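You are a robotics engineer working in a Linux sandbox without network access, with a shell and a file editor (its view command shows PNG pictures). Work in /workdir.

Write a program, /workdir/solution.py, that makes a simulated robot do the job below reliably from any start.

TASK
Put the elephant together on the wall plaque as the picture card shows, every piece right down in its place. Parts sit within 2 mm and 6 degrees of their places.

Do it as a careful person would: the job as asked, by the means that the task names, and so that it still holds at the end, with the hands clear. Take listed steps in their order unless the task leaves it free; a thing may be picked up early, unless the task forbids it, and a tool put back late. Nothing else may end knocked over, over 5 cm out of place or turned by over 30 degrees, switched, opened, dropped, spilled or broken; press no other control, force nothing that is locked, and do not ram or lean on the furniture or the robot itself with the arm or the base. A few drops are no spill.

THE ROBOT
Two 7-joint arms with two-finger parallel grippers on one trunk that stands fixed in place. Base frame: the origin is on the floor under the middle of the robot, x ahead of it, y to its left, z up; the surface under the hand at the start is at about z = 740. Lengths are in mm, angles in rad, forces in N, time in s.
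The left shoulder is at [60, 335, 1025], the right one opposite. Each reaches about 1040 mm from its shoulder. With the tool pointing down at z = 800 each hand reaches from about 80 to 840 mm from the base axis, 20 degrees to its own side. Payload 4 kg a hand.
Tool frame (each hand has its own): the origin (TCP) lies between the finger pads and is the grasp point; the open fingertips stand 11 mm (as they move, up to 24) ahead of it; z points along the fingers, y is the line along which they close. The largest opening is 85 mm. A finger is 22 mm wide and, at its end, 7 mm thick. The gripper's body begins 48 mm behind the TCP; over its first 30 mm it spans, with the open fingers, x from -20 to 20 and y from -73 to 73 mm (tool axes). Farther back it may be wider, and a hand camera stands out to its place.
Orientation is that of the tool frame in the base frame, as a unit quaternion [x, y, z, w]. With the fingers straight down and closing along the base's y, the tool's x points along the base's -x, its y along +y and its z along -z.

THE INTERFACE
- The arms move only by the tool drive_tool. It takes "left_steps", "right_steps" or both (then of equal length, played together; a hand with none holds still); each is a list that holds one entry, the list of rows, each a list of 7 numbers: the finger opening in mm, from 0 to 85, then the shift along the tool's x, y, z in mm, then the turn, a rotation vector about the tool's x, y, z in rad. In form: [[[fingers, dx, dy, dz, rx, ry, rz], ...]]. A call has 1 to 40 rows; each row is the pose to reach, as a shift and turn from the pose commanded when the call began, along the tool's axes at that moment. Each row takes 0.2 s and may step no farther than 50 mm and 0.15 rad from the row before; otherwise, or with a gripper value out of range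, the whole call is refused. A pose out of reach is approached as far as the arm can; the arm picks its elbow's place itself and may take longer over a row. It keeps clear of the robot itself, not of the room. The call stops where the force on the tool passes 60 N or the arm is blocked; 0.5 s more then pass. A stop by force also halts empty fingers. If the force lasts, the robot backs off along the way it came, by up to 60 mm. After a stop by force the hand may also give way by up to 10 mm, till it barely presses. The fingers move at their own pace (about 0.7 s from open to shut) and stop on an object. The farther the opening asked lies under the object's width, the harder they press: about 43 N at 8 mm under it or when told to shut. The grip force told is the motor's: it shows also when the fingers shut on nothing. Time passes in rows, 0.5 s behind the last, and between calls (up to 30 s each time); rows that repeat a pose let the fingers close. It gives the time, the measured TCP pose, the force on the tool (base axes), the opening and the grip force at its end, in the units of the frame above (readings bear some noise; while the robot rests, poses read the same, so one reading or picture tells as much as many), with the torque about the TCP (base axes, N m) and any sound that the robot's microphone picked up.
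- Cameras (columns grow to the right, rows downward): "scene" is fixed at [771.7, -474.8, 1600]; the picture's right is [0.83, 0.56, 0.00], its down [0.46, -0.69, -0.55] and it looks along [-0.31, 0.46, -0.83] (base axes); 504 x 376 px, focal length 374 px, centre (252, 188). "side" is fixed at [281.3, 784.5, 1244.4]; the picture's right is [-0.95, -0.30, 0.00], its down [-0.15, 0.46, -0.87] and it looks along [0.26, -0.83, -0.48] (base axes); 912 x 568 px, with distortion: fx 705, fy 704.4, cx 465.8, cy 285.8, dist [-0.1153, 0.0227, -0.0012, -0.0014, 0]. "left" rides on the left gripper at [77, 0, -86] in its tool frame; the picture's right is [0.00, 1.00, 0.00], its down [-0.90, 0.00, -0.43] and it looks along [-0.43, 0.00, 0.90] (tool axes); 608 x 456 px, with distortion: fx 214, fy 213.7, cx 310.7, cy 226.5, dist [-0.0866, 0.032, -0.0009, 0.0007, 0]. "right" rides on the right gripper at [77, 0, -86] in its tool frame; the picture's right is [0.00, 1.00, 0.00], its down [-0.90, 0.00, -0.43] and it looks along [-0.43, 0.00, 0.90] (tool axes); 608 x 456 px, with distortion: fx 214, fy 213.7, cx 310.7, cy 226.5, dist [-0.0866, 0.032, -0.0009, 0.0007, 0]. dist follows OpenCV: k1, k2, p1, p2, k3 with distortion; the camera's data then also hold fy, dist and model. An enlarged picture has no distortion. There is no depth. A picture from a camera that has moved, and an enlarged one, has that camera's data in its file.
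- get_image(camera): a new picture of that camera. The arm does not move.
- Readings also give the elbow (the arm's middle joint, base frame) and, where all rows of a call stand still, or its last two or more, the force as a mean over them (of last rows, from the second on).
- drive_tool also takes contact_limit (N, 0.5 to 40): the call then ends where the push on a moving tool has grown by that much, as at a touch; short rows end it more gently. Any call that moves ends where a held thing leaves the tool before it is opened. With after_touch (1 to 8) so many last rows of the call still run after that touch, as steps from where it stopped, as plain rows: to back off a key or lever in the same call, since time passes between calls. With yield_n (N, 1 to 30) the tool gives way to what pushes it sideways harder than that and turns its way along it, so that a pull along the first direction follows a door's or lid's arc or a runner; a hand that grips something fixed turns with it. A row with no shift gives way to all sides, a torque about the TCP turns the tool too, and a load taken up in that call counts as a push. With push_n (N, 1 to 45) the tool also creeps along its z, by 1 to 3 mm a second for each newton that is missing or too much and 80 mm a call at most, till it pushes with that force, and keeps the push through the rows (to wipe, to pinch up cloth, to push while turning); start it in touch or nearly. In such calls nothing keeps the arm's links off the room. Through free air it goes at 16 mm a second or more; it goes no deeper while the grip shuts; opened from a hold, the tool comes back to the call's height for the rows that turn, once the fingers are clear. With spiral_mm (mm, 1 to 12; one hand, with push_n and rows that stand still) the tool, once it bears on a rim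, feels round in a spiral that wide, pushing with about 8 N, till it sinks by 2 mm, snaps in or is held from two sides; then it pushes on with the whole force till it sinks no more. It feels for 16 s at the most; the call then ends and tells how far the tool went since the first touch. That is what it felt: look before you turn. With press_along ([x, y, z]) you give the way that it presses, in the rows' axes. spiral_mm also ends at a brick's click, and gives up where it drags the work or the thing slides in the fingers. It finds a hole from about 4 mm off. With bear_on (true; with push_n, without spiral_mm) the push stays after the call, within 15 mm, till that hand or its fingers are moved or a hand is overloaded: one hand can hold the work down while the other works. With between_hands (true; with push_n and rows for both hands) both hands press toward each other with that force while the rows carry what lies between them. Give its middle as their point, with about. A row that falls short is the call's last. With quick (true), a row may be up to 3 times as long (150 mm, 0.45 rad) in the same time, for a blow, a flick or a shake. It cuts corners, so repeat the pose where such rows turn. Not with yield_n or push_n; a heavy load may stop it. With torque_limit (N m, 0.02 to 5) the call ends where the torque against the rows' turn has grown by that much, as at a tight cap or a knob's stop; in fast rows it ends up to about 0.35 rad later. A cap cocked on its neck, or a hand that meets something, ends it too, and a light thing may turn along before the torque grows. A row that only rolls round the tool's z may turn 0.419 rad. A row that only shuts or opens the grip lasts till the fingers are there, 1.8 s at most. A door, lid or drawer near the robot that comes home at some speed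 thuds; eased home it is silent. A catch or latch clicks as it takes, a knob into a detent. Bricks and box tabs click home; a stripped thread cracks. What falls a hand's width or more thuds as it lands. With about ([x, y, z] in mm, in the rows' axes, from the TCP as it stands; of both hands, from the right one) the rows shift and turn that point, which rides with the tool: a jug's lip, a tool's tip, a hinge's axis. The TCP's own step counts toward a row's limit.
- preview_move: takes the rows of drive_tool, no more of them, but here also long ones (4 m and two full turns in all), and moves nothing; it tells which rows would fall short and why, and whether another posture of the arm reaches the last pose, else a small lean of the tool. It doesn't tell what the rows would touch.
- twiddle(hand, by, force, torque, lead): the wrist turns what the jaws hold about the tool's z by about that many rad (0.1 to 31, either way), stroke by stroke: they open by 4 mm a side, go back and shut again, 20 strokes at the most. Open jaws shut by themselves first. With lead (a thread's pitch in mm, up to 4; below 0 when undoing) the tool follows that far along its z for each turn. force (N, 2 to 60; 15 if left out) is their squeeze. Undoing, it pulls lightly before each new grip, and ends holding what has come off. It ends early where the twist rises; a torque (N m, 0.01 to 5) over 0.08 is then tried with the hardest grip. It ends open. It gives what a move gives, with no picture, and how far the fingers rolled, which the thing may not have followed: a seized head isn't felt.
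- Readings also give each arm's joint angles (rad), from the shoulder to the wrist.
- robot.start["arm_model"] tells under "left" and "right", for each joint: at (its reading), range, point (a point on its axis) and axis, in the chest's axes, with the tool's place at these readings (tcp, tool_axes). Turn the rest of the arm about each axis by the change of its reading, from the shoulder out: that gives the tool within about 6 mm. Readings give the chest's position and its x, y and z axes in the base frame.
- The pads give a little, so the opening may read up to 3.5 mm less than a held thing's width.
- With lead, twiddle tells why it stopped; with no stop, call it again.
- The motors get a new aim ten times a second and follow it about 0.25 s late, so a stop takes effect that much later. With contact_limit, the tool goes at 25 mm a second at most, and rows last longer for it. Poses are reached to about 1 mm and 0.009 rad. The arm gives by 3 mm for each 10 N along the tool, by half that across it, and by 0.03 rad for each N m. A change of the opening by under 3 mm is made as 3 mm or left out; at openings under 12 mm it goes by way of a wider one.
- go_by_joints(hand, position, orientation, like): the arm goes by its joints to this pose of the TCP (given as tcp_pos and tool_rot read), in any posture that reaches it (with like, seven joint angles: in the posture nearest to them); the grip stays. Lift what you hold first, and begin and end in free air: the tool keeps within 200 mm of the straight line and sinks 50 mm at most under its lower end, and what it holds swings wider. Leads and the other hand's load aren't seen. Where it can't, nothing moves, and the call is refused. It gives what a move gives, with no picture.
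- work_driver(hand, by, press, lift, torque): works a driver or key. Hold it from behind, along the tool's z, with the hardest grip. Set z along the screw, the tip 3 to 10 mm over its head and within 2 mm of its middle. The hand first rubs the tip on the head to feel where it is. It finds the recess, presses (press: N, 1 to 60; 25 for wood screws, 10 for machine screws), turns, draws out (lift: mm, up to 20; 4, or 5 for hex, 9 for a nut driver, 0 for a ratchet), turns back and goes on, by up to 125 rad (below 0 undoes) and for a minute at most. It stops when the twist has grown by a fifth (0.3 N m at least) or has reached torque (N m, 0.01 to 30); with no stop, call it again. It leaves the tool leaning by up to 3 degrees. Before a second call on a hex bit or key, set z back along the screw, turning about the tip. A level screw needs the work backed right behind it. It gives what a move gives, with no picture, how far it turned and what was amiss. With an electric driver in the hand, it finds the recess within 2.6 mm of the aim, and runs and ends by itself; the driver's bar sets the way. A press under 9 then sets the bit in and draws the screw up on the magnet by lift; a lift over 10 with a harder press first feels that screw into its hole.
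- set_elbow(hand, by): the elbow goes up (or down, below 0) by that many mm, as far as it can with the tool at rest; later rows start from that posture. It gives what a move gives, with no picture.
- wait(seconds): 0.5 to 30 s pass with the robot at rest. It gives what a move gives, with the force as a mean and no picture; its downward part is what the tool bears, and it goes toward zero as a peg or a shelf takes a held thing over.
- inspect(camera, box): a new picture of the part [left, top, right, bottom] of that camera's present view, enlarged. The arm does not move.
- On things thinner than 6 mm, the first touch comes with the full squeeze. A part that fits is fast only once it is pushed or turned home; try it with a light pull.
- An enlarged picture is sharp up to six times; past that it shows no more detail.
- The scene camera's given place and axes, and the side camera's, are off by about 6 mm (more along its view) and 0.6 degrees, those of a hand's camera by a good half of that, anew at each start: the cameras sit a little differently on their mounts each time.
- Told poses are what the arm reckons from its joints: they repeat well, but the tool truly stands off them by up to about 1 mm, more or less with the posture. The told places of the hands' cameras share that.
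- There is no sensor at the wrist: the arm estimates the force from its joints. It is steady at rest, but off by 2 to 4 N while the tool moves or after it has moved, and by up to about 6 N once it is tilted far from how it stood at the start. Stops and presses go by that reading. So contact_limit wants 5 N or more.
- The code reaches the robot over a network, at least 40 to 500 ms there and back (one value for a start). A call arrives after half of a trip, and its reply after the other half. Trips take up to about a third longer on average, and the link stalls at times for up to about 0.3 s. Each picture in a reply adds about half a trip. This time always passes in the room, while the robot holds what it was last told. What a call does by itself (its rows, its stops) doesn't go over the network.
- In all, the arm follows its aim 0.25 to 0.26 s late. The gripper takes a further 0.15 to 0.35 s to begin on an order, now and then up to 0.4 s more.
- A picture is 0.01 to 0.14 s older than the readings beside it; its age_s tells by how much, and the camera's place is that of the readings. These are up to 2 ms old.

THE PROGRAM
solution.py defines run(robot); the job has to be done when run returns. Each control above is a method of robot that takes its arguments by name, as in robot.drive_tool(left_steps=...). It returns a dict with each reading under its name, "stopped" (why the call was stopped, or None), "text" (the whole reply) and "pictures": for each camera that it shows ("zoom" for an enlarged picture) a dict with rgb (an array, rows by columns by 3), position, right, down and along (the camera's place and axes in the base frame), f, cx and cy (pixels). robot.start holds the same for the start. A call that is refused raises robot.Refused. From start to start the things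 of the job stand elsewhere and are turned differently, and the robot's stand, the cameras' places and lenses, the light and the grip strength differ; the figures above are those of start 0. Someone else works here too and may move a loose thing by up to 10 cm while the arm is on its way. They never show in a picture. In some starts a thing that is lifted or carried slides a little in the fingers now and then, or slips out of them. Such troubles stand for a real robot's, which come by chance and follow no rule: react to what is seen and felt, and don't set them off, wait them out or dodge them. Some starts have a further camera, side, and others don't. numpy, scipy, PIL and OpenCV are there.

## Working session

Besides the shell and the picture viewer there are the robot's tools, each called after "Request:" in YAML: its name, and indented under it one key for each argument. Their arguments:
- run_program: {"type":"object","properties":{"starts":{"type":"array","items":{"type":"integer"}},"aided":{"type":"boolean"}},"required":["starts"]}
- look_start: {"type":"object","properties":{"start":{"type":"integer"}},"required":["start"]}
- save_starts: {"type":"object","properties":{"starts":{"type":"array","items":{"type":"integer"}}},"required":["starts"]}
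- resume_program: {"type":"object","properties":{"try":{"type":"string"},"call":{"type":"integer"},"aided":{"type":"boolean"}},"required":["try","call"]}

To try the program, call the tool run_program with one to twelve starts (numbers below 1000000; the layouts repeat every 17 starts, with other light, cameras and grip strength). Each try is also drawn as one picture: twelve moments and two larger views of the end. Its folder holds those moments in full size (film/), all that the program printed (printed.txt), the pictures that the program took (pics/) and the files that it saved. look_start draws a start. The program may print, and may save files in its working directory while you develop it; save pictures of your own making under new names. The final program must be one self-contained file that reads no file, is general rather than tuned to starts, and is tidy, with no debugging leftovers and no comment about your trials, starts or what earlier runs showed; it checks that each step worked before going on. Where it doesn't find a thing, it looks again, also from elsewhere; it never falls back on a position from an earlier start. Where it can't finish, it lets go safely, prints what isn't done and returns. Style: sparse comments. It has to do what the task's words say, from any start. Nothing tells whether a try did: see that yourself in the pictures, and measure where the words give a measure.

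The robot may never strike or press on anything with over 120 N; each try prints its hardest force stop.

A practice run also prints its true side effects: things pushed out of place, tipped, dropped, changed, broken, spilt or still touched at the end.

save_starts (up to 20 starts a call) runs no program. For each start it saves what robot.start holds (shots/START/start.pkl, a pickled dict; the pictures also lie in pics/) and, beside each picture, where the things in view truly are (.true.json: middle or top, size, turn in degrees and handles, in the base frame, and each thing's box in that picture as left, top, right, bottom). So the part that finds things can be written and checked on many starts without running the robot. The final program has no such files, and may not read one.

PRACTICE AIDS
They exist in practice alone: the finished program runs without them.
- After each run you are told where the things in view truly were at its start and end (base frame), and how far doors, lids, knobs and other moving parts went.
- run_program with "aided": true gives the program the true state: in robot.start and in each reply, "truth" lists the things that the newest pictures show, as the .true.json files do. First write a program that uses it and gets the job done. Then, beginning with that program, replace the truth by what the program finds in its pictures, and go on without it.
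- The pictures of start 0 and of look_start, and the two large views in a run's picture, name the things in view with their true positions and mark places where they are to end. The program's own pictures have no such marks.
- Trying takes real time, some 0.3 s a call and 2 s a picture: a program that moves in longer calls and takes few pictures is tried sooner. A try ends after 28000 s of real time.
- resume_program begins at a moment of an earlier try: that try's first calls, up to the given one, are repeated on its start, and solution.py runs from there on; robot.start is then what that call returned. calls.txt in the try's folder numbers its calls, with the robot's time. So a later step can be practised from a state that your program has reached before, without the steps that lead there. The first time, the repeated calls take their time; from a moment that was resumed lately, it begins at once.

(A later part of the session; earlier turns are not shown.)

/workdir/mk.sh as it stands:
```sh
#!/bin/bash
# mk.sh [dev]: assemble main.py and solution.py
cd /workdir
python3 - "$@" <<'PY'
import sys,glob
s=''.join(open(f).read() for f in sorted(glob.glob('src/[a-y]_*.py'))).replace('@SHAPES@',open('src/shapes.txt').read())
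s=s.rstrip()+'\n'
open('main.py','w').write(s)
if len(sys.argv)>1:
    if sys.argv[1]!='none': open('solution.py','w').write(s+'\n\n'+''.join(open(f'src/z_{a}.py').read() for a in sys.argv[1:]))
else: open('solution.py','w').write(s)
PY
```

```bash
cd /workdir && wc src/e_job.py && head -c 29000 src/e_job.py
```

```text
  761  3938 36210 src/e_job.py
# ---------------------------------------------------------------- the job

Pick = namedtuple("Pick", "cost arm grasp opening")


def levelled(T, z=None):
    """The pose without its tilt, and at another height if one is given."""
    x, y, own = T[:3, 3]
    yaw = math.atan2(T[1, 0] - T[0, 1], T[0, 0] + T[1, 1])
    return pose((x, y, own if z is None else z), yaw * UP)


def turned(T, yaw):
    return pose(T[:3, 3], yaw * UP) @ pose(turn=T[:3, :3])


def squared_up(piece, T):
    """The pose with the piece's face exactly level or upright, if it is nearly so."""
    square = round(tilt(T) / (math.pi / 2)) * math.pi / 2
    if abs(tilt(T) - square) > 0.3:
        return None
    correction = pose(turn=(square - tilt(T)) * unit(np.cross(UP, T[:3, 2])))
    return pose(piece.centre(T)) @ correction @ pose(-piece.centre(T)) @ T


YAWS = sorted(np.arange(-11, 13) * math.pi / 12, key=abs)
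PLAQUE_CORNERS = at_height(Plaque.outline, 0)
CLOSE_LOOKS = [(150, 150), (350, 140), (350, -60), (150, -130), (0, 0), (-150, -130), (-350, -60),
               (-350, 140), (-150, 150)]


class Job:
    def __init__(self, robot):
        self.troubles = (Setback, robot.Refused, ValueError, cv2.error)
        self.arms = [Arm(robot, "left"), Arm(robot, "right")]
        self.pieces = elephant()
        self.plaque = Plaque(self.pieces)
        self.board = self.active = None
        self.tried = Counter()
        self.card_span = (-math.inf, math.inf)

    # -------- getting about

    def relief(self, without=None):
        return Relief(self.plaque.pose if self.board is None else self.board,
                      [thing for thing in [self.plaque, *self.pieces]
                       if thing.pose is not None and thing is not without], self.card_span)

    def raised(self, arm, T, relief, opening=None):
        """The pose, lifted as far as the hand and its load need to pass over everything."""
        cloud = gripper_points(arm.opening if opening is None else opening)
        if arm.held:
            cloud = np.vstack([cloud, apply(arm.grip, arm.held.points)])
        over_all = self.board[2, 3] + max(CARRY_HEIGHT, relief.top + 9)
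        return lifted(T, max(0, over_all - apply(T, cloud)[:, 2].min(),
                             9 - relief.clearance(T, cloud)))

    def rise(self, arm):
        if self.board is not None:
            arm.move(self.raised(arm, arm.tool, self.relief(arm.held)), step=20.0)

    def travel(self, arm, target, opening=None):
        """Bring the hand to the target, or to a safe height over it."""
        if self.active not in (None, arm):
            self.park(self.active)
        self.active = arm
        relief = self.relief(arm.held)
        if self.raised(arm, arm.tool, relief)[2, 3] > arm.tool[2, 3] + 8:
            self.rise(arm)
        if opening is not None:
            arm.opening = opening
        arm.move(*[self.raised(arm, T, relief) for T in arm.path([target], 110.0, 0.35)],
                 step=25.0 if arm.held else 40.0)

    def park(self, arm):
        self.travel(arm, arm.aside, 85)
        self.active = None

    def viewpoint(self, arm, point, radius, offset, like=None):
        """A tool pose near `like` that shows a round patch from about point + offset."""
        yaw = yaw_and_lean(arm.tool if like is None else like)[0]
        winding = arm.winding(arm.tool if like is None else like)
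        homeward = unit((arm.shoulder - point) * (1, 1, 0))
        options = []
        for back, turn, pitch in itertools.product((0, 40, 90, 150, 220, 300), YAWS, (0, 0.2, 0.4)):
            eye = point + offset + back * homeward
            T = tool_pose(eye, yaw + turn) @ pose(turn=(0, pitch, 0)) @ pose(-CAMERA_AT)
            x, y, z = CAMERA_AXES.T @ T[:3, :3].T @ (point - eye)
            half = math.atan(radius / np.linalg.norm(point - eye))
            cropped = max(abs(math.atan2(y, z) + 0.2), abs(math.atan2(x, z)) - 0.25) + half - 0.6
            options.append((back / 40 + abs(arm.winding(T) - winding) + 2 * pitch
                            + 20 * max(cropped, 0), T))
        for _, T in sorted(options, key=lambda option: option[0]):
            if arm.reaches(T):
                return T
        raise Setback("there is no place to look from")

    def look_at(self, arm, point, radius, offset, like=None):
        self.travel(arm, self.viewpoint(arm, point, radius, offset, like),
                    None if arm.held else 85)
        return arm.look(patch(point, radius), 0)

    def nearest_arm(self, point):
        return min(self.arms, key=lambda arm: np.linalg.norm(arm.shoulder - point)
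                   - (100 if arm is self.active else 0))

    # -------- knowing where things are

    def sight(self, view, thing):
        alike = view.blank()
        if thing.colour == "orange":
            border, legs = ring(Plaque.outline, 10)[0], points("painted legs")
            for outline, z, value in ((border, BOARD_Z, 1), (border, 0, 0), (legs, 0, 1)):
                fill(alike, view.project(apply(self.plaque.pose, at_height(outline, z))), value)
        colours = ("orange", "red") if thing.colour == "orange" else (thing.colour,)
        for other in self.pieces:
            if other is not thing and other.pose is not None and other.colour in colours:
                other.draw(alike, view, other.pose)
        if thing.colour == "green" and thing.base.seated:
            for dot in circle((0, 0), DOT_RING, 18):
                fill(alike, view.project(apply(self.goal(thing), patch((*dot, thing.entry), 2.4))))
        return Sight(view, view.gripper_mask(), alike, self.relief(thing))

    def set_plaque(self, T):
        for piece in self.pieces:
            if piece.seated:
                piece.pose = T @ np.linalg.inv(self.plaque.pose) @ piece.pose
        self.plaque.pose = T

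    def spot_plaque(self, view):
        last, fits = self.plaque.pose, []
        for guess in plaque_guesses(view):
            if last is None or guess[:3, 0] @ last[:3, 0] > 0:
                self.set_plaque(guess)
                fits.append(fit(self.plaque, guess, [self.sight(view, self.plaque)],
                                (8, 8, 8, 0.02, 0.02, 0.05), 8.0))
        T, share = best_fit(fits)
        found = share > GOOD_FIT
        self.set_plaque(levelled(T, None if last is None else last[2, 3]) if found else last)
        return found

    def find_plaque(self, arm):
        for x, y in ((480, 150), (520, 0), (420, 300), (600, 150)):
            target = tool_pose((x, y * arm.side, TABLE_Z + 270), arm.side * 1.0)
            if self.board is None:
                arm.move(target)
            else:
                self.travel(arm, target)
            ahead = grid((400, 800), (-250, 300), [TABLE_Z])
            if self.spot_plaque(arm.look(ahead, 0)) or self.spot_plaque(arm.look()):
                self.board = self.plaque.pose if self.board is None else self.board
                return
        raise Setback("the plaque cannot be found")

    def track_plaque(self, view):
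        start = levelled(self.plaque.pose, self.board[2, 3])
        sights = [self.sight(view, self.plaque)]
        T, share = best_fit(fit(self.plaque, start, sights, (3, 3, 0.6, 0.002, 0.002, 0.02), reach)
                            for reach in (1.8, 4.0))
        if share > GOOD_FIT - 0.15:
            self.set_plaque(T)
        return share > GOOD_FIT - 0.15

    def spot_card(self, views):
        """Find how far the picture card reaches to the sides, by the teal of its picture."""
        line = grid(np.arange(-450, 451, 5), [CARD_FOOT + 36], [15])
        teal = np.zeros(len(line), bool)
        for view in views:
            pixels = view.project(apply(self.board, line))
            teal |= (has_colour(lookup(view.rgb, pixels), "teal") & view.contains(pixels, 2)
                     & (lookup(view.gripper_mask(), pixels) == 0))
        if teal.sum() > 15 and 300 < np.ptp(line[teal, 0]) < 360:
            self.card_span = (line[teal, 0].min() - CARD_MARGIN, line[teal, 0].max() + CARD_MARGIN)

    def calibrate(self, arm):
        """Find how the hand camera sits from views of the plaque, and its height by a touch."""
        centre, seen = self.plaque.pose[:3, 3].copy(), []
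        for winding, shift in ((0.6, (-60, 70)), (0.6, (-60, -70)), (2.1, (0, 0)), (3.7, (30, 0))):
            like = tool_pose(centre, arm.bearing(tool_pose(centre, 0)) + arm.side * winding)
            view = self.look_at(arm, centre, 130, np.r_[shift, 240], like)
            T, share = fit(self.plaque, self.plaque.pose, [self.sight(view, self.plaque)],
                           (8, 8, 8, 0.03, 0.03, 0.03), 9.0)
            if share > GOOD_FIT:
                seen.append((view.camera, apply(np.linalg.inv(view.camera) @ T, PLAQUE_CORNERS)))
        if len(seen) < 3:
            raise Setback("the plaque is not seen well")

        def errors(v):
            corners = apply(self.plaque.pose @ pose(v[6:9], v[9:]), PLAQUE_CORNERS)
            mount = pose(v[:3], v[3:6])
            misses = [apply(camera @ mount, local) - corners for camera, local in seen]
            return np.r_[np.ravel(misses) / 0.3, v[:6] / (4, 4, 4, 0.006, 0.006, 0.006)]

        best = least_squares(errors, np.zeros(12), x_scale="jac").x
        arm.mount = arm.mount @ pose(best[:3], best[3:6])
        plaque = self.plaque.pose @ pose(best[6:9], best[9:])

        bare = apply(plaque, (-50, -40, 0))
        touch = turned(tool_pose(bare + fingertip(16) * UP, 0), yaw_and_lean(arm.tool)[0])
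        if not arm.reaches(lifted(touch, CARRY_HEIGHT)):
            touch[:3, 3] = apply(plaque, (105, -55, fingertip(16)))
        self.travel(arm, touch, 16)
        arm.move(lifted(touch, 12))
        arm.lower(lifted(touch, -9), force=6.0)
        error = arm.tool[2, 3] - touch[2, 3]
        self.rise(arm)
        if abs(error) < 8:
            arm.mount = pose(CAMERA_AXES.T @ (-error * UP)) @ arm.mount
            plaque = lifted(plaque, error)
        if arm is self.arms[0]:
            self.board = self.plaque.pose = levelled(plaque)
        else:
            arm.offset = (self.board[2, 3] - plaque[2, 3]) * UP

    def sights(self, piece, guess, views):
        """Of two views the first is shifted, lest the arm's errors make their rays miss."""
        sights = [self.sight(view, piece) for view in views]
        if len(views) == 2:
            centres = [piece.centre(fit(piece, guess, [sight], (3, 3, 2, 0.03, 0.03, 0.1), 3.0)[0])
                       for sight in sights]
            across = unit(np.cross(centres[0] - views[0].eye, centres[1] - views[1].eye))
            miss = np.clip((centres[1] - centres[0]) @ across, -1.5, 1.5)
            sights[0] = sights[0]._replace(view=views[0].moved(pose(miss * across)))
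        return sights

    def resting_pose(self, piece, guess, views):
        """Fit a piece that lies somewhere; it is taken as level unless a tilt fits better."""
        sights = self.sights(piece, guess, views)
        T, share = fit(piece, guess, sights, (5, 5, 3, 0.15, 0.15, 0.15), 5.0)
        if share < 0.9:
            T, share = best_fit([(T, share), fit(piece, T, sights, (3, 3, 2, 0.1, 0.1, 0.1), 3.0)])
        level = squared_up(piece, T)
        if level is None:
            return T, share
        level, level_share = fit(piece, level, sights, (2, 2, 2, 1e-4, 1e-4, 0.05), 2.5,
                                 pose(piece.centre(level)))
        return (level, level_share) if level_share > share - 0.06 else (T, share)

    def sightings(self, piece, views, upset):
        """Poses in which the views show the piece, each with its merit."""
        sights = [self.sight(view, piece) for view in views]
        rough = candidates(piece, sights, upset)[:14 if upset else 2]
        if rough and piece.pose is not None:
            rough.append((rough[0][0], piece.pose))
        for score, guess in rough:
            T, share = self.resting_pose(piece, guess, views)
            shown = views[-1].contains(views[-1].project(apply(T, piece.points)), 0).mean()
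            change = twist(np.linalg.inv(guess @ piece.middle) @ T @ piece.middle)
            gaps = sights[0].relief.gaps(apply(T, piece.points))
            if (share > GOOD_FIT + 0.1 * (len(views) == 1) and shown > 0.8
                    and gaps.min() < 10 and gaps.mean() > -7
                    and np.linalg.norm(change[:3]) < 20 and np.linalg.norm(change[3:]) < 0.7):
                yield share + score - 0.04 * tilt(T), piece, T

    def spot_pieces(self, views, wanted, upset=False):
        """Give poses to those of the wanted pieces that are seen; upset also tries toppled ones."""
        fits = [entry for piece in wanted
                for entry in self.sightings(piece, views, upset or piece.round)]
        view, taken, spotted = views[-1], views[-1].blank(), []
        for _, piece, T in sorted(fits, key=lambda entry: -entry[0]):
            if piece not in spotted and not lookup(taken, view.project(piece.centre(T)[None])):
                piece.pose = T
                piece.draw(taken, view, T)
                spotted.append(piece)
        return spotted

    def missing(self):
        return [piece for piece in self.pieces if piece.pose is None]

    def look_round(self, arm, cloud, across=None, like=None):
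        """Two views of some points from opposite sides, by default their long ones."""
        centre = cloud.mean(0)
        radius = np.linalg.norm(cloud - centre, axis=1).max() + 35
        if across is None:
            across = np.linalg.eigh(np.cov(cloud[:, :2].T))[1][:, 0]
        return [self.look_at(arm, centre, radius, np.r_[aside * unit(across), 175], like)
                for aside in (-100, 100)]

    def examine_strays(self, view, examined):
        """Look closely at patches that no known piece explains; a toppled one may lie there."""
        for piece in self.missing():
            for border, support in patches(piece, self.sight(view, piece)):
                cloud = view.ground(border, support + 10)
                centre = cloud.mean(0)
                if piece.pose is None and all(math.dist(centre, old) > 25 for old in examined):
                    examined.append(centre)
                    with contextlib.suppress(Setback):
                        views = self.look_round(self.nearest_arm(centre), cloud)
                        self.spot_pieces(views, self.missing(), upset=True)

    def look_down(self, point, radius):
        point = np.r_[point[:2], self.board[2, 3]]
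        return self.look_at(self.nearest_arm(point), point, radius, (radius + 120) * UP)

    def look_for_plaque(self):
        view = self.look_down(self.plaque.pose[:3, 3], 170)
        if not (self.track_plaque(view) or self.spot_plaque(view)):
            self.find_plaque(self.active)
        return view

    def search(self, near=None):
        """Find the plaque and all loose pieces anew: widely at first, then from close by."""
        for piece in self.pieces:
            if not piece.seated:
                piece.pose = None
        views, examined = [self.look_for_plaque()], []
        self.spot_pieces(views, self.missing())
        wide = [] if near is None else [(near, 120)]
        wide += [(apply(self.board, (x, 50, 0)), 190) for x in (-240, 240)]
        close = [[(apply(self.board, (x, y, 0)), 150)] for x, y in CLOSE_LOOKS]
        for looks in [wide, *close]:
            for point, radius in looks:
                if self.missing():
                    views.append(self.look_down(point, radius))
                    self.spot_pieces(views[-1:], self.missing())
            self.spot_card(views)
            while views:
                self.examine_strays(views.pop(0), examined)

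    # -------- choosing a way

    def picks(self, piece, T, relief):
        """Grasps that an arm can take on the piece at T, best first."""
        options = []
        for grasp in piece.grasps:
            tool = T @ grasp.tool
            if tool[2, 2] > -0.55 or abs(tool[2, 1]) > 0.45:
                continue
            arms = [arm for arm in self.arms if arm.reaches(lifted(tool, 45))]
            if not arms or relief.clearance(tool, gripper_points(grasp.width - 1)) < 0.8:
                continue
            for play, extra in ((22, 0), (14, 0.3), (8, 1)):
                opening = min(grasp.width + play, 85)
                if min(relief.clearance(tool, gripper_points(o))
                       for o in (opening, (opening + grasp.width) / 2)) > 0.8:
                    cost = (grasp.cost + extra + 3 * abs(tool[2, 1]) + 6 * (1 + tool[2, 2])
                            + 2 * self.tried[id(grasp)])
                    options += [Pick(cost + np.linalg.norm(arm.wrist(tool)) / 400
                                     + abs(arm.winding(tool) - 2.6) / 10, arm, grasp, opening)
                                for arm in arms]
                    break
        return sorted(options, key=lambda pick: pick.cost)

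    @staticmethod
    def can_let_go(arm, tool, width, relief):
        return arm.reaches(lifted(tool, 40)) and all(
            relief.clearance(tool, gripper_points(opening)) > 0.2 for opening in (width, width + 6))

    def goal(self, piece):
        if piece.base is None or not piece.base.seated:
            return self.plaque.pose @ piece.home
        return piece.base.pose @ np.linalg.inv(piece.base.home) @ piece.home

    def in_the_way(self, piece):
        """The loose pieces that lie on the place of this one."""
        to_place = np.linalg.inv(self.goal(piece))
        loose = {other: apply(to_place @ other.pose, other.points)[:, :2] for other in self.pieces
                 if other is not piece and not other.seated and other.pose is not None}
        return [other for other, xy in loose.items() if depth_in(piece.outline, xy).max() > 0]

    def ready(self, piece):
        return (piece.base is None or piece.base.seated) and not self.in_the_way(piece)

    def to_seat(self, piece, arm, grip, width, now, relief):
        """The tool pose that puts the piece in its place, if the hand can take it."""
        goal = self.goal(piece)
        goals = [goal]
        if piece.round:
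            yaw = twist(np.linalg.inv(goal) @ levelled(now @ grip))[5]
            goals = [goal @ pose(turn=(yaw + turn) * UP) for turn in YAWS]
        for goal in goals:
            tool = goal @ np.linalg.inv(grip)
            if tool[2, 2] > -0.9:
                break
            if self.can_let_go(arm, tool, width, relief):
                return tool
        return None

    def free_spots(self, piece, relief):
        """For each arm some bare places on the board, on its side but near the middle."""
        radius = min(np.abs(piece.outline).max(), 32)
        disc = np.vstack([patch(UP, r) for r in np.arange(3, radius + 16, 5)])
        spots = apply(self.board, grid(np.arange(BOARD_X[0] + 35, BOARD_X[1] - 34, 20),
                                       np.arange(BOARD_Y[0] + 35, BOARD_Y[1] - 34, 20), [BOARD_Z]))
        spots = [spot for spot in spots if relief.clearance(pose(spot), disc) > 0]
        return {arm: sorted(spots, key=lambda at: math.dist(at[:2], (520, 150 * arm.side)))[:30:3]
                for arm in self.arms}

    def on_board(self, piece, arm, grip, width, attitude, relief, spots):
        """Poses, in some attitude but turned any way, in which the arm can leave the piece."""
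        tool = attitude @ np.linalg.inv(grip)
        bottom = apply(attitude, piece.points)[:, 2].min()
        low = min(bottom, apply(tool, gripper_points(width + 6))[:, 2].min() - 0.5)
        if tool[2, 2] > -0.5 or low < bottom - 3.5:
            return
        centred = pose(-np.r_[piece.centre(attitude)[:2], low]) @ attitude
        for spot, yaw in itertools.product(spots, YAWS):
            T = pose(spot, yaw * UP) @ centred
            if (self.can_let_go(arm, T @ np.linalg.inv(grip), width, relief)
                    and relief.clearance(T, piece.points) > -0.5):
                yield T

    def leads_on(self, route, piece, T, relief):
        """Whether the piece could be taken at T and be brought on by the route."""
        return any(route(pick.arm, np.linalg.inv(pick.grasp.tool), pick.grasp.width,
                         T @ pick.grasp.tool) is not None for pick in self.picks(piece, T, relief))

    def routes(self, piece, relief, to_seat):
        """Where to take a piece, in order of merit, as functions that give a tool pose or None."""
        def seat(*hold):
            return self.to_seat(piece, *hold, relief)

        def board(arm, grip, width, attitude, then):
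            poses = self.on_board(piece, arm, grip, width, attitude, relief, spots[arm])
            tools = (T @ np.linalg.inv(grip) for T in poses
                     if then is None or self.leads_on(then, piece, T, relief))
            return next((tool for tool in itertools.islice(tools, 8)
                         if tool[2, 2] < -0.9 or arm.can_follow([lifted(tool, 40), tool])), None)

        def face_up(arm, grip, width, now, then=seat):
            level = levelled(now @ grip)
            lean = yaw_and_lean(level @ np.linalg.inv(grip))[1]
            rest = np.linalg.norm(lean) - LEAN
            if rest < 0:
                return board(arm, grip, width, level, then)
            if rest < piece.tipping - 0.1:
                # It is leant over so far that it will settle on its back.
                return board(arm, grip, width, pose(turn=-rest * unit(lean)) @ level, None)
            return None

        def on_side(arm, grip, width, now):
            down = unit(grip[2, :3] * (1, 1, 0))
            attitude = pose(turn=np.array([UP, np.cross(UP, down), -down]))
            return board(arm, grip, width, attitude, face_up)

        if to_seat:
            yield seat
        spots = self.free_spots(piece, relief)
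        yield face_up
        if tilt(piece.pose) > 0.8:
            yield on_side
        if not to_seat:
            yield lambda *hold: face_up(*hold, then=None)

    def plan(self, piece, refused, kept_arm):
        """The best pick and the tool pose that it leads to; a kept arm goes before the other."""
        relief = self.relief(piece)
        picks = [pick for pick in self.picks(piece, piece.pose, relief)
                 if (pick.arm, id(pick.grasp)) not in refused]
        picks = [pick for pick in picks if pick.arm is kept_arm] or picks
        for route, pick in itertools.product(self.routes(piece, relief, self.ready(piece)), picks):
            tool = piece.pose @ pick.grasp.tool
            target = route(pick.arm, np.linalg.inv(pick.grasp.tool), pick.grasp.width, tool)
            if target is not None:
                return pick, target
        return None, None

    # -------- handling a piece

    def size_up(self, piece, arm, like):
        """Measure the piece from close above, or from two sides if it may have toppled."""
        if tilt(piece.pose) < 0.5:
            radius = np.abs(piece.outline).max() + 18
            top = self.look_at(arm, piece.centre(), radius, 175 * UP, like)
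            T, share = self.resting_pose(piece, piece.pose, [top])
            if share > SURE_FIT and tilt(T) < 0.3:
                piece.pose = T
                return top
        face = piece.pose[:2, 2] if abs(piece.pose[2, 2]) < 0.7 else None
        views = self.look_round(arm, apply(piece.pose, piece.points), face, like)
        if piece not in self.spot_pieces(views, [piece, *self.missing()], upset=True):
            raise Setback("it is not where it was")
        return views[-1]

    def fetch(self, piece):
        """Pick the piece up; gives the arm that holds it."""
        refused, top, looker, kept_arm = set(), None, None, None
        for _ in range(20):
            pick, target = self.plan(piece, refused, kept_arm)
            if pick is None and looker is None:
                looker = self.nearest_arm(piece.centre())
                top = self.size_up(piece, looker, None)
                continue
            if pick is None:
                break
            arm, tool = pick.arm, piece.pose @ pick.grasp.tool
            if arm is not looker:
                # The arms measure a little differently and could hand the task to and fro.
                kept_arm = arm if looker else None
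                top, looker = self.size_up(piece, arm, tool), arm
                continue
            above = lifted(tool, 45)
            if not arm.can_follow([above, tool, above, lifted(target, 40), target]):
                refused.add((arm, id(pick.grasp)))
                continue
            self.travel(arm, tool, pick.opening)
            T, share = self.resting_pose(piece, piece.pose,
                                         [top, arm.look(apply(piece.pose, piece.points))])
            if share < GOOD_FIT:
                self.tried[id(pick.grasp)] += 1
                raise Setback("it is not where it was")
            piece.pose = T
            for again in self.picks(piece, T, self.relief(piece)):
                if again.grasp is pick.grasp and again.arm is arm:
                    self.tried[id(pick.grasp)] += 1
                    self.take(piece, again)
                    return arm
            refused.add((arm, id(pick.grasp)))
        raise Setback("there is no way to take it")

    def take(self, piece, pick):
        arm, grasp = pick.arm, pick.grasp
        tool = piece.pose @ grasp.tool
        approach = unit(UP - tool[2, 1] * tool[:3, 1])
        arm.opening = pick.opening
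        arm.move(pose(22 * approach) @ tool)
        left = arm.lower(tool)
        if left > 4:
            raise Setback("something is in the fingers' way")
        if arm.reply["stopped"]:
            arm.move(lifted(arm.tool, 1.0))
        arm.set_fingers(grasp.width - 9, 5)
        if abs(arm.reading("opening") - grasp.width) > 5.5:
            raise Setback("the fingers did not close on it")
        arm.held, arm.width = piece, grasp.width
        arm.grip = np.linalg.inv(arm.tool) @ piece.pose
        self.rise(arm)
        self.see_grip(arm, True)

    def see_grip(self, arm, fresh=False):
        """Measure how the held piece sits in the fingers, where it may have slid."""
        piece = arm.held
        sights = [self.sight(arm.look(apply(piece.pose, piece.points)), piece)]
        pads = arm.tool @ pose((fingertip(arm.width) - 4) * UP)
        if fresh:
            T, share = best_fit(fit(piece, piece.pose, sights, (1, 2, 0.4, 0.004, 0.015, 0.1),
                                    reach, pads) for reach in (1.5, 3.5))
        else:
            T, share = fit(piece, piece.pose, sights, (0.3, 0.3, 0.2, 0.003, 0.005, 0.01),
                           1.5, pads)
        if share < 0.8:
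            slides = [pads @ pose(shift) @ np.linalg.inv(pads) @ piece.pose
                      for shift in grid((0, -4, 4), [0], (0, -4, 4))]
            slid, slid_share = best_fit(fit(piece, start, sights, (4, 1, 4, 0.02, 0.06, 0.05),
                                            4.0, pads) for start in slides)
            if slid_share > share + 0.2:
                T, share = slid, slid_share
        if share < GOOD_FIT - 0.1:
            raise Setback("it does not sit in the fingers as it should")
        piece.pose, arm.grip = T, np.linalg.inv(arm.tool) @ T

    def let_go(self, arm):
        arm.held = None
        arm.set_fingers(arm.width + 6)
        if abs(arm.tool[2, 1]) > 0.5:
            arm.move(arm.tool @ pose(-35 * UP), step=10.0)
        self.rise(arm)

    def anchored(self, view):
        """A view in the plaque's frame, which keeps the arm's errors out of a measurement."""
        if not self.track_plaque(view):
            raise Setback("the plaque is not where it was")
        return view.moved(np.linalg.inv(self.plaque.pose))

    def insert(self, arm):
        """Lower the held piece into its place; False if the hand cannot do that with this grip."""
        piece, close = arm.held, False
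        for _ in range(6):
            target = self.to_seat(piece, arm, arm.grip, arm.width, arm.tool, self.relief(piece))
            if target is None:
                break
            if not close:
                self.travel(arm, target)
            elif arm.lower(lifted(target, piece.entry + 4), force=10.0) < 4:
                arm.move(lifted(target, piece.entry + 4))
            else:
                raise Setback("something lies on its place")
            self.anchored(arm.look(patch(piece.centre(self.goal(piece)), 110), 0))
            self.see_grip(arm)
            was, close = target, True
            target = self.to_seat(piece, arm, arm.grip, arm.width, was, self.relief(piece))
            if target is None or np.linalg.norm(arm.tool[:3, 3] - target[:3, 3]) > piece.entry + 7:
                continue
            arm.lower(lifted(target, piece.entry + 2), lifted(target, -3))
            if arm.tool[2, 3] - target[2, 3] > 0.8:
                arm.press(15)
            if arm.tool[2, 3] - target[2, 3] < (2.0 if piece.base is None else 1.4):
```

```bash
cd /workdir && tail -c +28900 src/e_job.py; echo ------; cat src/z_dev.py; echo -----; cat summ.py; cp -r src src_bak7
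```

```text
   arm.press(15)
            if arm.tool[2, 3] - target[2, 3] < (2.0 if piece.base is None else 1.4):
                if piece.base is not None:
                    self.centre_up(arm)
                return True
            arm.move(lifted(arm.tool, piece.entry + 4))
        return False

    def centre_up(self, arm):
        """Draw a stacked piece to the middle of its place, as the play of the layers adds up."""
        piece = arm.held
        for _ in range(2):
            off = (piece.centre(self.plaque.pose @ piece.home) - piece.centre()) * (1, 1, 0)
            if 0.9 < np.linalg.norm(off) < 2.5:
                arm.drive([pose(off) @ arm.aim] * SETTLING_ROWS)

    def seat_in(self, piece, anchored_views):
        """The piece's pose if the views show it right down in its place, or else None."""
        views = [view.moved(self.plaque.pose) for view in anchored_views]
        goal = self.goal(piece)
        T, share = fit(piece, goal, self.sights(piece, goal, views),
                       (0.8, 0.8, 0.6, 1e-4, 1e-4, 0.03), 2.0)
        if share < 0.9:
            free, free_share = self.resting_pose(piece, piece.pose, views)
            if free_share > share + 0.1:
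                T, share = free, free_share
        x, y, z, _, _, yaw = twist(np.linalg.inv(self.plaque.pose @ piece.home) @ T)
        if (share > GOOD_FIT and math.hypot(x, y) < 1.9 and z < 1.5 and tilt(T) < 0.05
                and (piece.round or abs(yaw) < 0.08)):
            return levelled(T, goal[2, 3])
        return None

    def check_seat(self, piece, arm):
        """Look at a placed piece from two sides, and from others while it seems out of place."""
        centre = piece.centre(self.goal(piece))
        views = [self.anchored(arm.look(patch(centre, 85), 0))]
        for offset in ((0, 0, 165), (-70, 60, 165), (-70, -60, 165), (60, 0, 165)):
            view = self.anchored(self.look_at(arm, centre, 85, np.array(offset)))
            for earlier in views:
                T = self.seat_in(piece, [earlier, view])
                if T is not None:
                    piece.pose, piece.seated = T, True
                    return
            views.append(view)
        raise Setback("it is not right down in its place")

    @staticmethod
    def laid_flat(piece):
        """Where a piece comes to rest that leans on the edge of its back."""
        cloud = apply(piece.pose, piece.points)
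        edge = pose(cloud[cloud[:, 2].argmin()])
        fall = pose(turn=-tilt(piece.pose) * unit(np.cross(UP, piece.pose[:3, 2])))
        return edge @ fall @ np.linalg.inv(edge) @ piece.pose

    def put_aside(self, arm):
        piece = arm.held
        for route in self.routes(piece, self.relief(piece), False):
            target = route(arm, arm.grip, arm.width, arm.tool)
            if target is not None:
                self.travel(arm, target)
                arm.lower(lifted(target, -8))
                self.let_go(arm)
                if 0.3 < tilt(piece.pose) < piece.tipping:
                    piece.pose = self.laid_flat(piece)
                return
        raise Setback("there is no place to set it down")

    def handle(self, piece):
        """Move the piece once: into its place, or else to where it can be taken better."""
        arm = self.fetch(piece)
        if self.ready(piece) and self.insert(arm):
            self.let_go(arm)
            self.check_seat(piece, arm)
        else:
            self.put_aside(arm)

    def free_hand(self):
        """Set down whatever the working hand holds, and draw the hand back."""
        arm = self.active
        if arm.held:
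            with contextlib.suppress(Setback):
                self.put_aside(arm)
        if arm.held:
            with contextlib.suppress(Setback):
                arm.lower(lifted(arm.tool, -130))
            arm.held = None
        if arm.opening < 85:
            arm.set_fingers(max(arm.opening, arm.reading("opening") + 8))
        if arm.cramped:
            with contextlib.suppress(Setback):
                arm.move(lifted(arm.tool, 120))
            arm.uncramp()
        self.rise(arm)

    # -------- the whole job

    def place(self, piece):
        moved, in_doubt = piece, piece.pose is None
        for _ in range(ATTEMPTS):
            try:
                if in_doubt:
                    self.free_hand()
                    self.search(None if moved.pose is None else moved.centre())
                    in_doubt = False
                if piece.pose is None:
                    print(f"The {piece.name} cannot be found.")
                    return
                moved = (self.in_the_way(piece) + [piece])[0]
                self.handle(moved)
                if piece.seated:
                    return
            except self.troubles as setback:
                print(f"{moved.name}: {setback}; looking again")
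                in_doubt = True
        self.free_hand()

    def review(self):
        """Check that the uppermost pieces still sit; True if the elephant is whole."""
        self.look_for_plaque()
        arm, centre = self.active, self.plaque.pose[:3, 3]
        views = [self.anchored(self.look_at(arm, centre, 130, np.array([-50, y, 230])))
                 for y in (-70, 70)]
        covered = [piece.base for piece in self.pieces if piece.seated or piece.pose is None]
        for piece in self.pieces:
            if piece.seated and piece not in covered and self.seat_in(piece, views) is None:
                try:
                    self.check_seat(piece, arm)
                except Setback as setback:
                    print(f"{piece.name}: {setback}")
                    piece.pose, piece.seated = None, False
        return all(piece.seated for piece in self.pieces)

    def prepare(self, arm):
        """Calibrate the arm, looking for the plaque anew where that does not work out."""
        for attempt in range(ROUNDS):
            try:
                if attempt:
                    self.free_hand()
                if attempt or self.board is None:
                    self.find_plaque(arm)
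                self.calibrate(arm)
                return
            except self.troubles as setback:
                print(f"{arm.hand} arm: {setback}")
                arm.gains = None
        raise Setback(f"the {arm.hand} arm is not calibrated")

    def assemble(self):
        for arm in self.arms:
            arm.uncramp()
        self.active = self.arms[0]
        for arm in self.arms:
            self.prepare(arm)
        for _ in range(ROUNDS):
            for piece in self.pieces:
                if not piece.seated and (piece.base is None or piece.base.seated):
                    self.place(piece)
            with contextlib.suppress(*self.troubles):
                if self.review():
                    return

    def withdraw(self):
        if self.active and self.board is not None:
            self.free_hand()
            self.park(self.active)


def run(robot):
    job = Job(robot)
    for stage in (job.assemble, job.withdraw):
        try:
            stage()
        except job.troubles as trouble:
            print(f"Stopped early: {trouble}")
    left = [piece.name for piece in job.pieces if not piece.seated]
    print("Not in place: " + ", ".join(left) if left else "The elephant is together.")
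------
# ======== development tail
import pickle, sys, time, traceback, os
np.set_printoptions(suppress=True, precision=2, linewidth=200)
NUM = {}
_LOG = open('log.txt', 'w'); _print = print
def print(*a, **k):
    _print(*a, file=_LOG, flush=True)
    if not str(a[0]).startswith(' '): _print(*a)
DEV = dict(n=0, calls=0, pics=0, truth={}, job=None)
def _fmt(T):
    return f"{np.round(T[:3,3],1)} yaw {math.degrees(math.atan2(T[1,0],T[0,0])):.1f} tilt {math.degrees(tilt(T)):.1f}"
_fit = fit
def fit(thing, start, sights, spread, reach, frame=None):
    T, share = _fit(thing, start, sights, spread, reach, frame)
    DEV['n'] += 1
    who = sys._getframe(1).f_code.co_name
    if who == '<genexpr>': who = sys._getframe(2).f_code.co_name + ('' if thing.name == 'plaque' else '_slid')
    if who == 'sights': return T, share
    d = twist(np.linalg.inv(start) @ T)
    print(f"   fit{DEV['n']} {who} {thing.name} pics {[NUM.get(id(s.view.rgb)) for s in sights]} share {share:.2f} -> {_fmt(T)} d {d[:3]} {np.degrees(d[3:])}")
    ims = []
    for sight in sights:
        view = sight.view
        im = view.rgb.clip(0,255).astype(np.uint8).copy()
        for m, col in zip(sight[1:3], ((255,0,255),(0,255,255))):
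            cv2.drawContours(im, cv2.findContours(m, cv2.RETR_LIST, cv2.CHAIN_APPROX_NONE)[0], -1, col, 1)
        at, normals, found, scale = match_edges(thing, T, sight, 1.0)
        px = view.project(apply(T, at)); e = ((px-found)*normals).sum(1)
        for q, x in zip(px, e):
            col = (255,0,0) if np.isnan(x) else (0,255,0) if abs(x) < 3*math.hypot(.3,.12*scale) else (0,0,255)
            cv2.circle(im, (int(q[0]*8), int(q[1]*8)), 10, col, -1, cv2.LINE_AA, 3)
        cv2.putText(im, f"{DEV['n']} {who} {thing.name} {share:.2f}", (4,16), 0, .55, (255,255,255), 2)
        ims.append(cv2.resize(im, (608,456)))
    cv2.imwrite(f"fit{DEV['n']:03d}.jpg", np.hstack(ims)[...,::-1], [1, 80])
    return T, share
_look = Arm.look
def look(self, region=None, margin=12.0):
    v = _look(self, region, margin); DEV['pics'] += 1; v.number = NUM[id(v.rgb)] = DEV['pics']
    job = DEV['job']
    state = dict(rgb=cv2.imencode('.png', DEV['shot']['rgb'])[1], focal=v.focal, centre=v.centre, camera=v.camera, tool=v.tool, opening=v.opening, hand=self.hand,
                 pieces={p.name: (p.pose, p.seated) for p in job.pieces}, plaque=job.plaque.pose, board=job.board, grip=self.grip, held=self.held and self.held.name, width=self.width, call=DEV['calls'])
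    pickle.dump(state, open(f'view{v.number:03d}.pkl', 'wb'))
    print(f"   pic{v.number} {self.hand} f {v.focal:.0f} eye {v.eye.round()} call {DEV['calls']}")
    return v
Arm.look = look
_drive = Arm.drive
def drive(self, poses, **options):
    try:
        return _drive(self, poses, **options)
    finally:
        m = self.tool[:3,3]-poses[-1][:3,3]; r = self.reply
        who = sys._getframe(1).f_code.co_name + '<' + sys._getframe(2).f_code.co_name
        extra = [l for l in r['text'].split('\n') if not l.startswith(('left_','right_','t:','chest','left joints','right joints','hardest press'))]
        print(f"  c{DEV['calls']} t{r['t']} {self.hand} {who} n{len(poses)} {list(options.values())[:1] or ''} at {self.tool[:3,3].round(1)} miss {m.round(1)} {np.degrees(twist(np.linalg.inv(poses[-1])@self.tool)[3:]).round(1)} w{self.winding(self.tool):.1f} j567 {np.round(self.reading('joint angles')[4:], 1)} o{self.opening:.0f}/{self.reading('opening')} F{self.reading('ft_force')}", *[e[:70] for e in extra])
Arm.drive = drive
def _wrap(name, show):
    f = getattr(Job, name)
    def g(self, *a, **k):
        t = time.process_time(); r = f(self, *a, **k); print(f" {name}", show(self, r, *a), f"cpu {time.process_time()-t:.1f}"); return r
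    setattr(Job, name, g)
_wrap('plan', lambda s, r, p, *a: f"{p.name} none" if r[0] is None else f"{p.name} {r[0].arm.hand} cost {r[0].cost:.1f} gcost {r[0].grasp.cost} w {r[0].grasp.width:.1f} open {r[0].opening:.0f} pitch {180-math.degrees(tilt(r[0].grasp.tool)):.0f} target {r[1][:3,3].round()}")
_wrap('calibrate', lambda s, r, arm: f"{arm.hand} mount {CAMERA_AXES@arm.mount[:3,3]} {np.degrees(twist(arm.mount)[3:])} offset {arm.offset} plaque {_fmt(s.plaque.pose)}")
_wrap('seat_in', lambda s, r, p, *a: f"{p.name} seated {r is not None} rel {twist(np.linalg.inv(s.plaque.pose@p.home)@(p.pose if r is None else r))[:3]} {np.degrees(twist(np.linalg.inv(s.plaque.pose@p.home)@(p.pose if r is None else r))[3:])}")
_wrap('spot_pieces', lambda s, r, v, w, *a: '; '.join(f"{p.name}: {_fmt(p.pose)}" for p in r))
_cand = candidates
def candidates(piece, sights, upset):
    r = _cand(piece, sights, upset); print('   cand', piece.name, upset, [(round(s,2), T[:2,3].round().tolist(), round(math.degrees(tilt(T)))) for s, T in r[:10]]); return r
_init = Job.__init__
def init(self, robot):
    _init(self, robot); DEV['job'] = self
Job.__init__ = init
class Proxy:
    def __init__(self, robot): self.r = robot
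    def __getattr__(self, name):
        f = getattr(self.r, name)
        if name in ('start', 'Refused'): return f
        def g(**k):
            DEV['calls'] += 1; r = f(**k)
            if name == 'inspect': DEV['shot'] = r['pictures']['zoom']
            if name == 'preview_move': print('   preview', r['text'][:200].replace('\n', ' '))
            return r
        return g
_run = run
def run(robot):
    try:
        _run(Proxy(robot))
    except Exception:
        print(traceback.format_exc())
    print('calls', DEV['calls'], 'pics', DEV['pics'], 'cpu', time.process_time())
-----
import os,sys,re,glob,numpy as np
for d in sys.argv[1:]:
    L=open(d+('/log.txt' if os.path.exists(d+'/log.txt') else '/printed.txt')).read().split('\n'); print('==',d)
    out=[]; dz=''; low=[]
    for l in L:
        m=re.match(r'  c(\d+) t\S+ (\w+) (\w+)<insert .* miss \[(.*?)\]',l)
        if m and m.group(3) in('lower','press'):
            v=np.array(m.group(4).split(),float); dz+=f" {m.group(3)[0]}{v[2]-(3 if m.group(3)=='lower' else 0):.1f}"; hand=m.group(2)[0]
        m=re.match(r'   fit(\d+) (\w+) (.*?) pics .* share (\S+)',l)
        if m: last=m.group(4); lastn=m.group(1)
        m=re.match(r' seat_in (.*?) seated (\w+) rel \[(.*?)\] \[(.*?)\]',l)
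        if m:
            v=np.array(m.group(3).split(),float); r=np.array(m.group(4).split(),float)
            out.append(f"{m.group(1)[:6]}({hand}{dz}|{last}|{np.hypot(*v[:2]):.1f},{r[2]:.1f}){'' if m.group(2)=='True' else ' NO fit'+lastn}"); dz=''
        if l and not l.startswith(' '): out.append(f'\n  [{lastn}] '+l+'\n')
    print(' '.join(out))
```

```bash
cd /workdir && ./mk.sh dev
```

```text
(no output)
```

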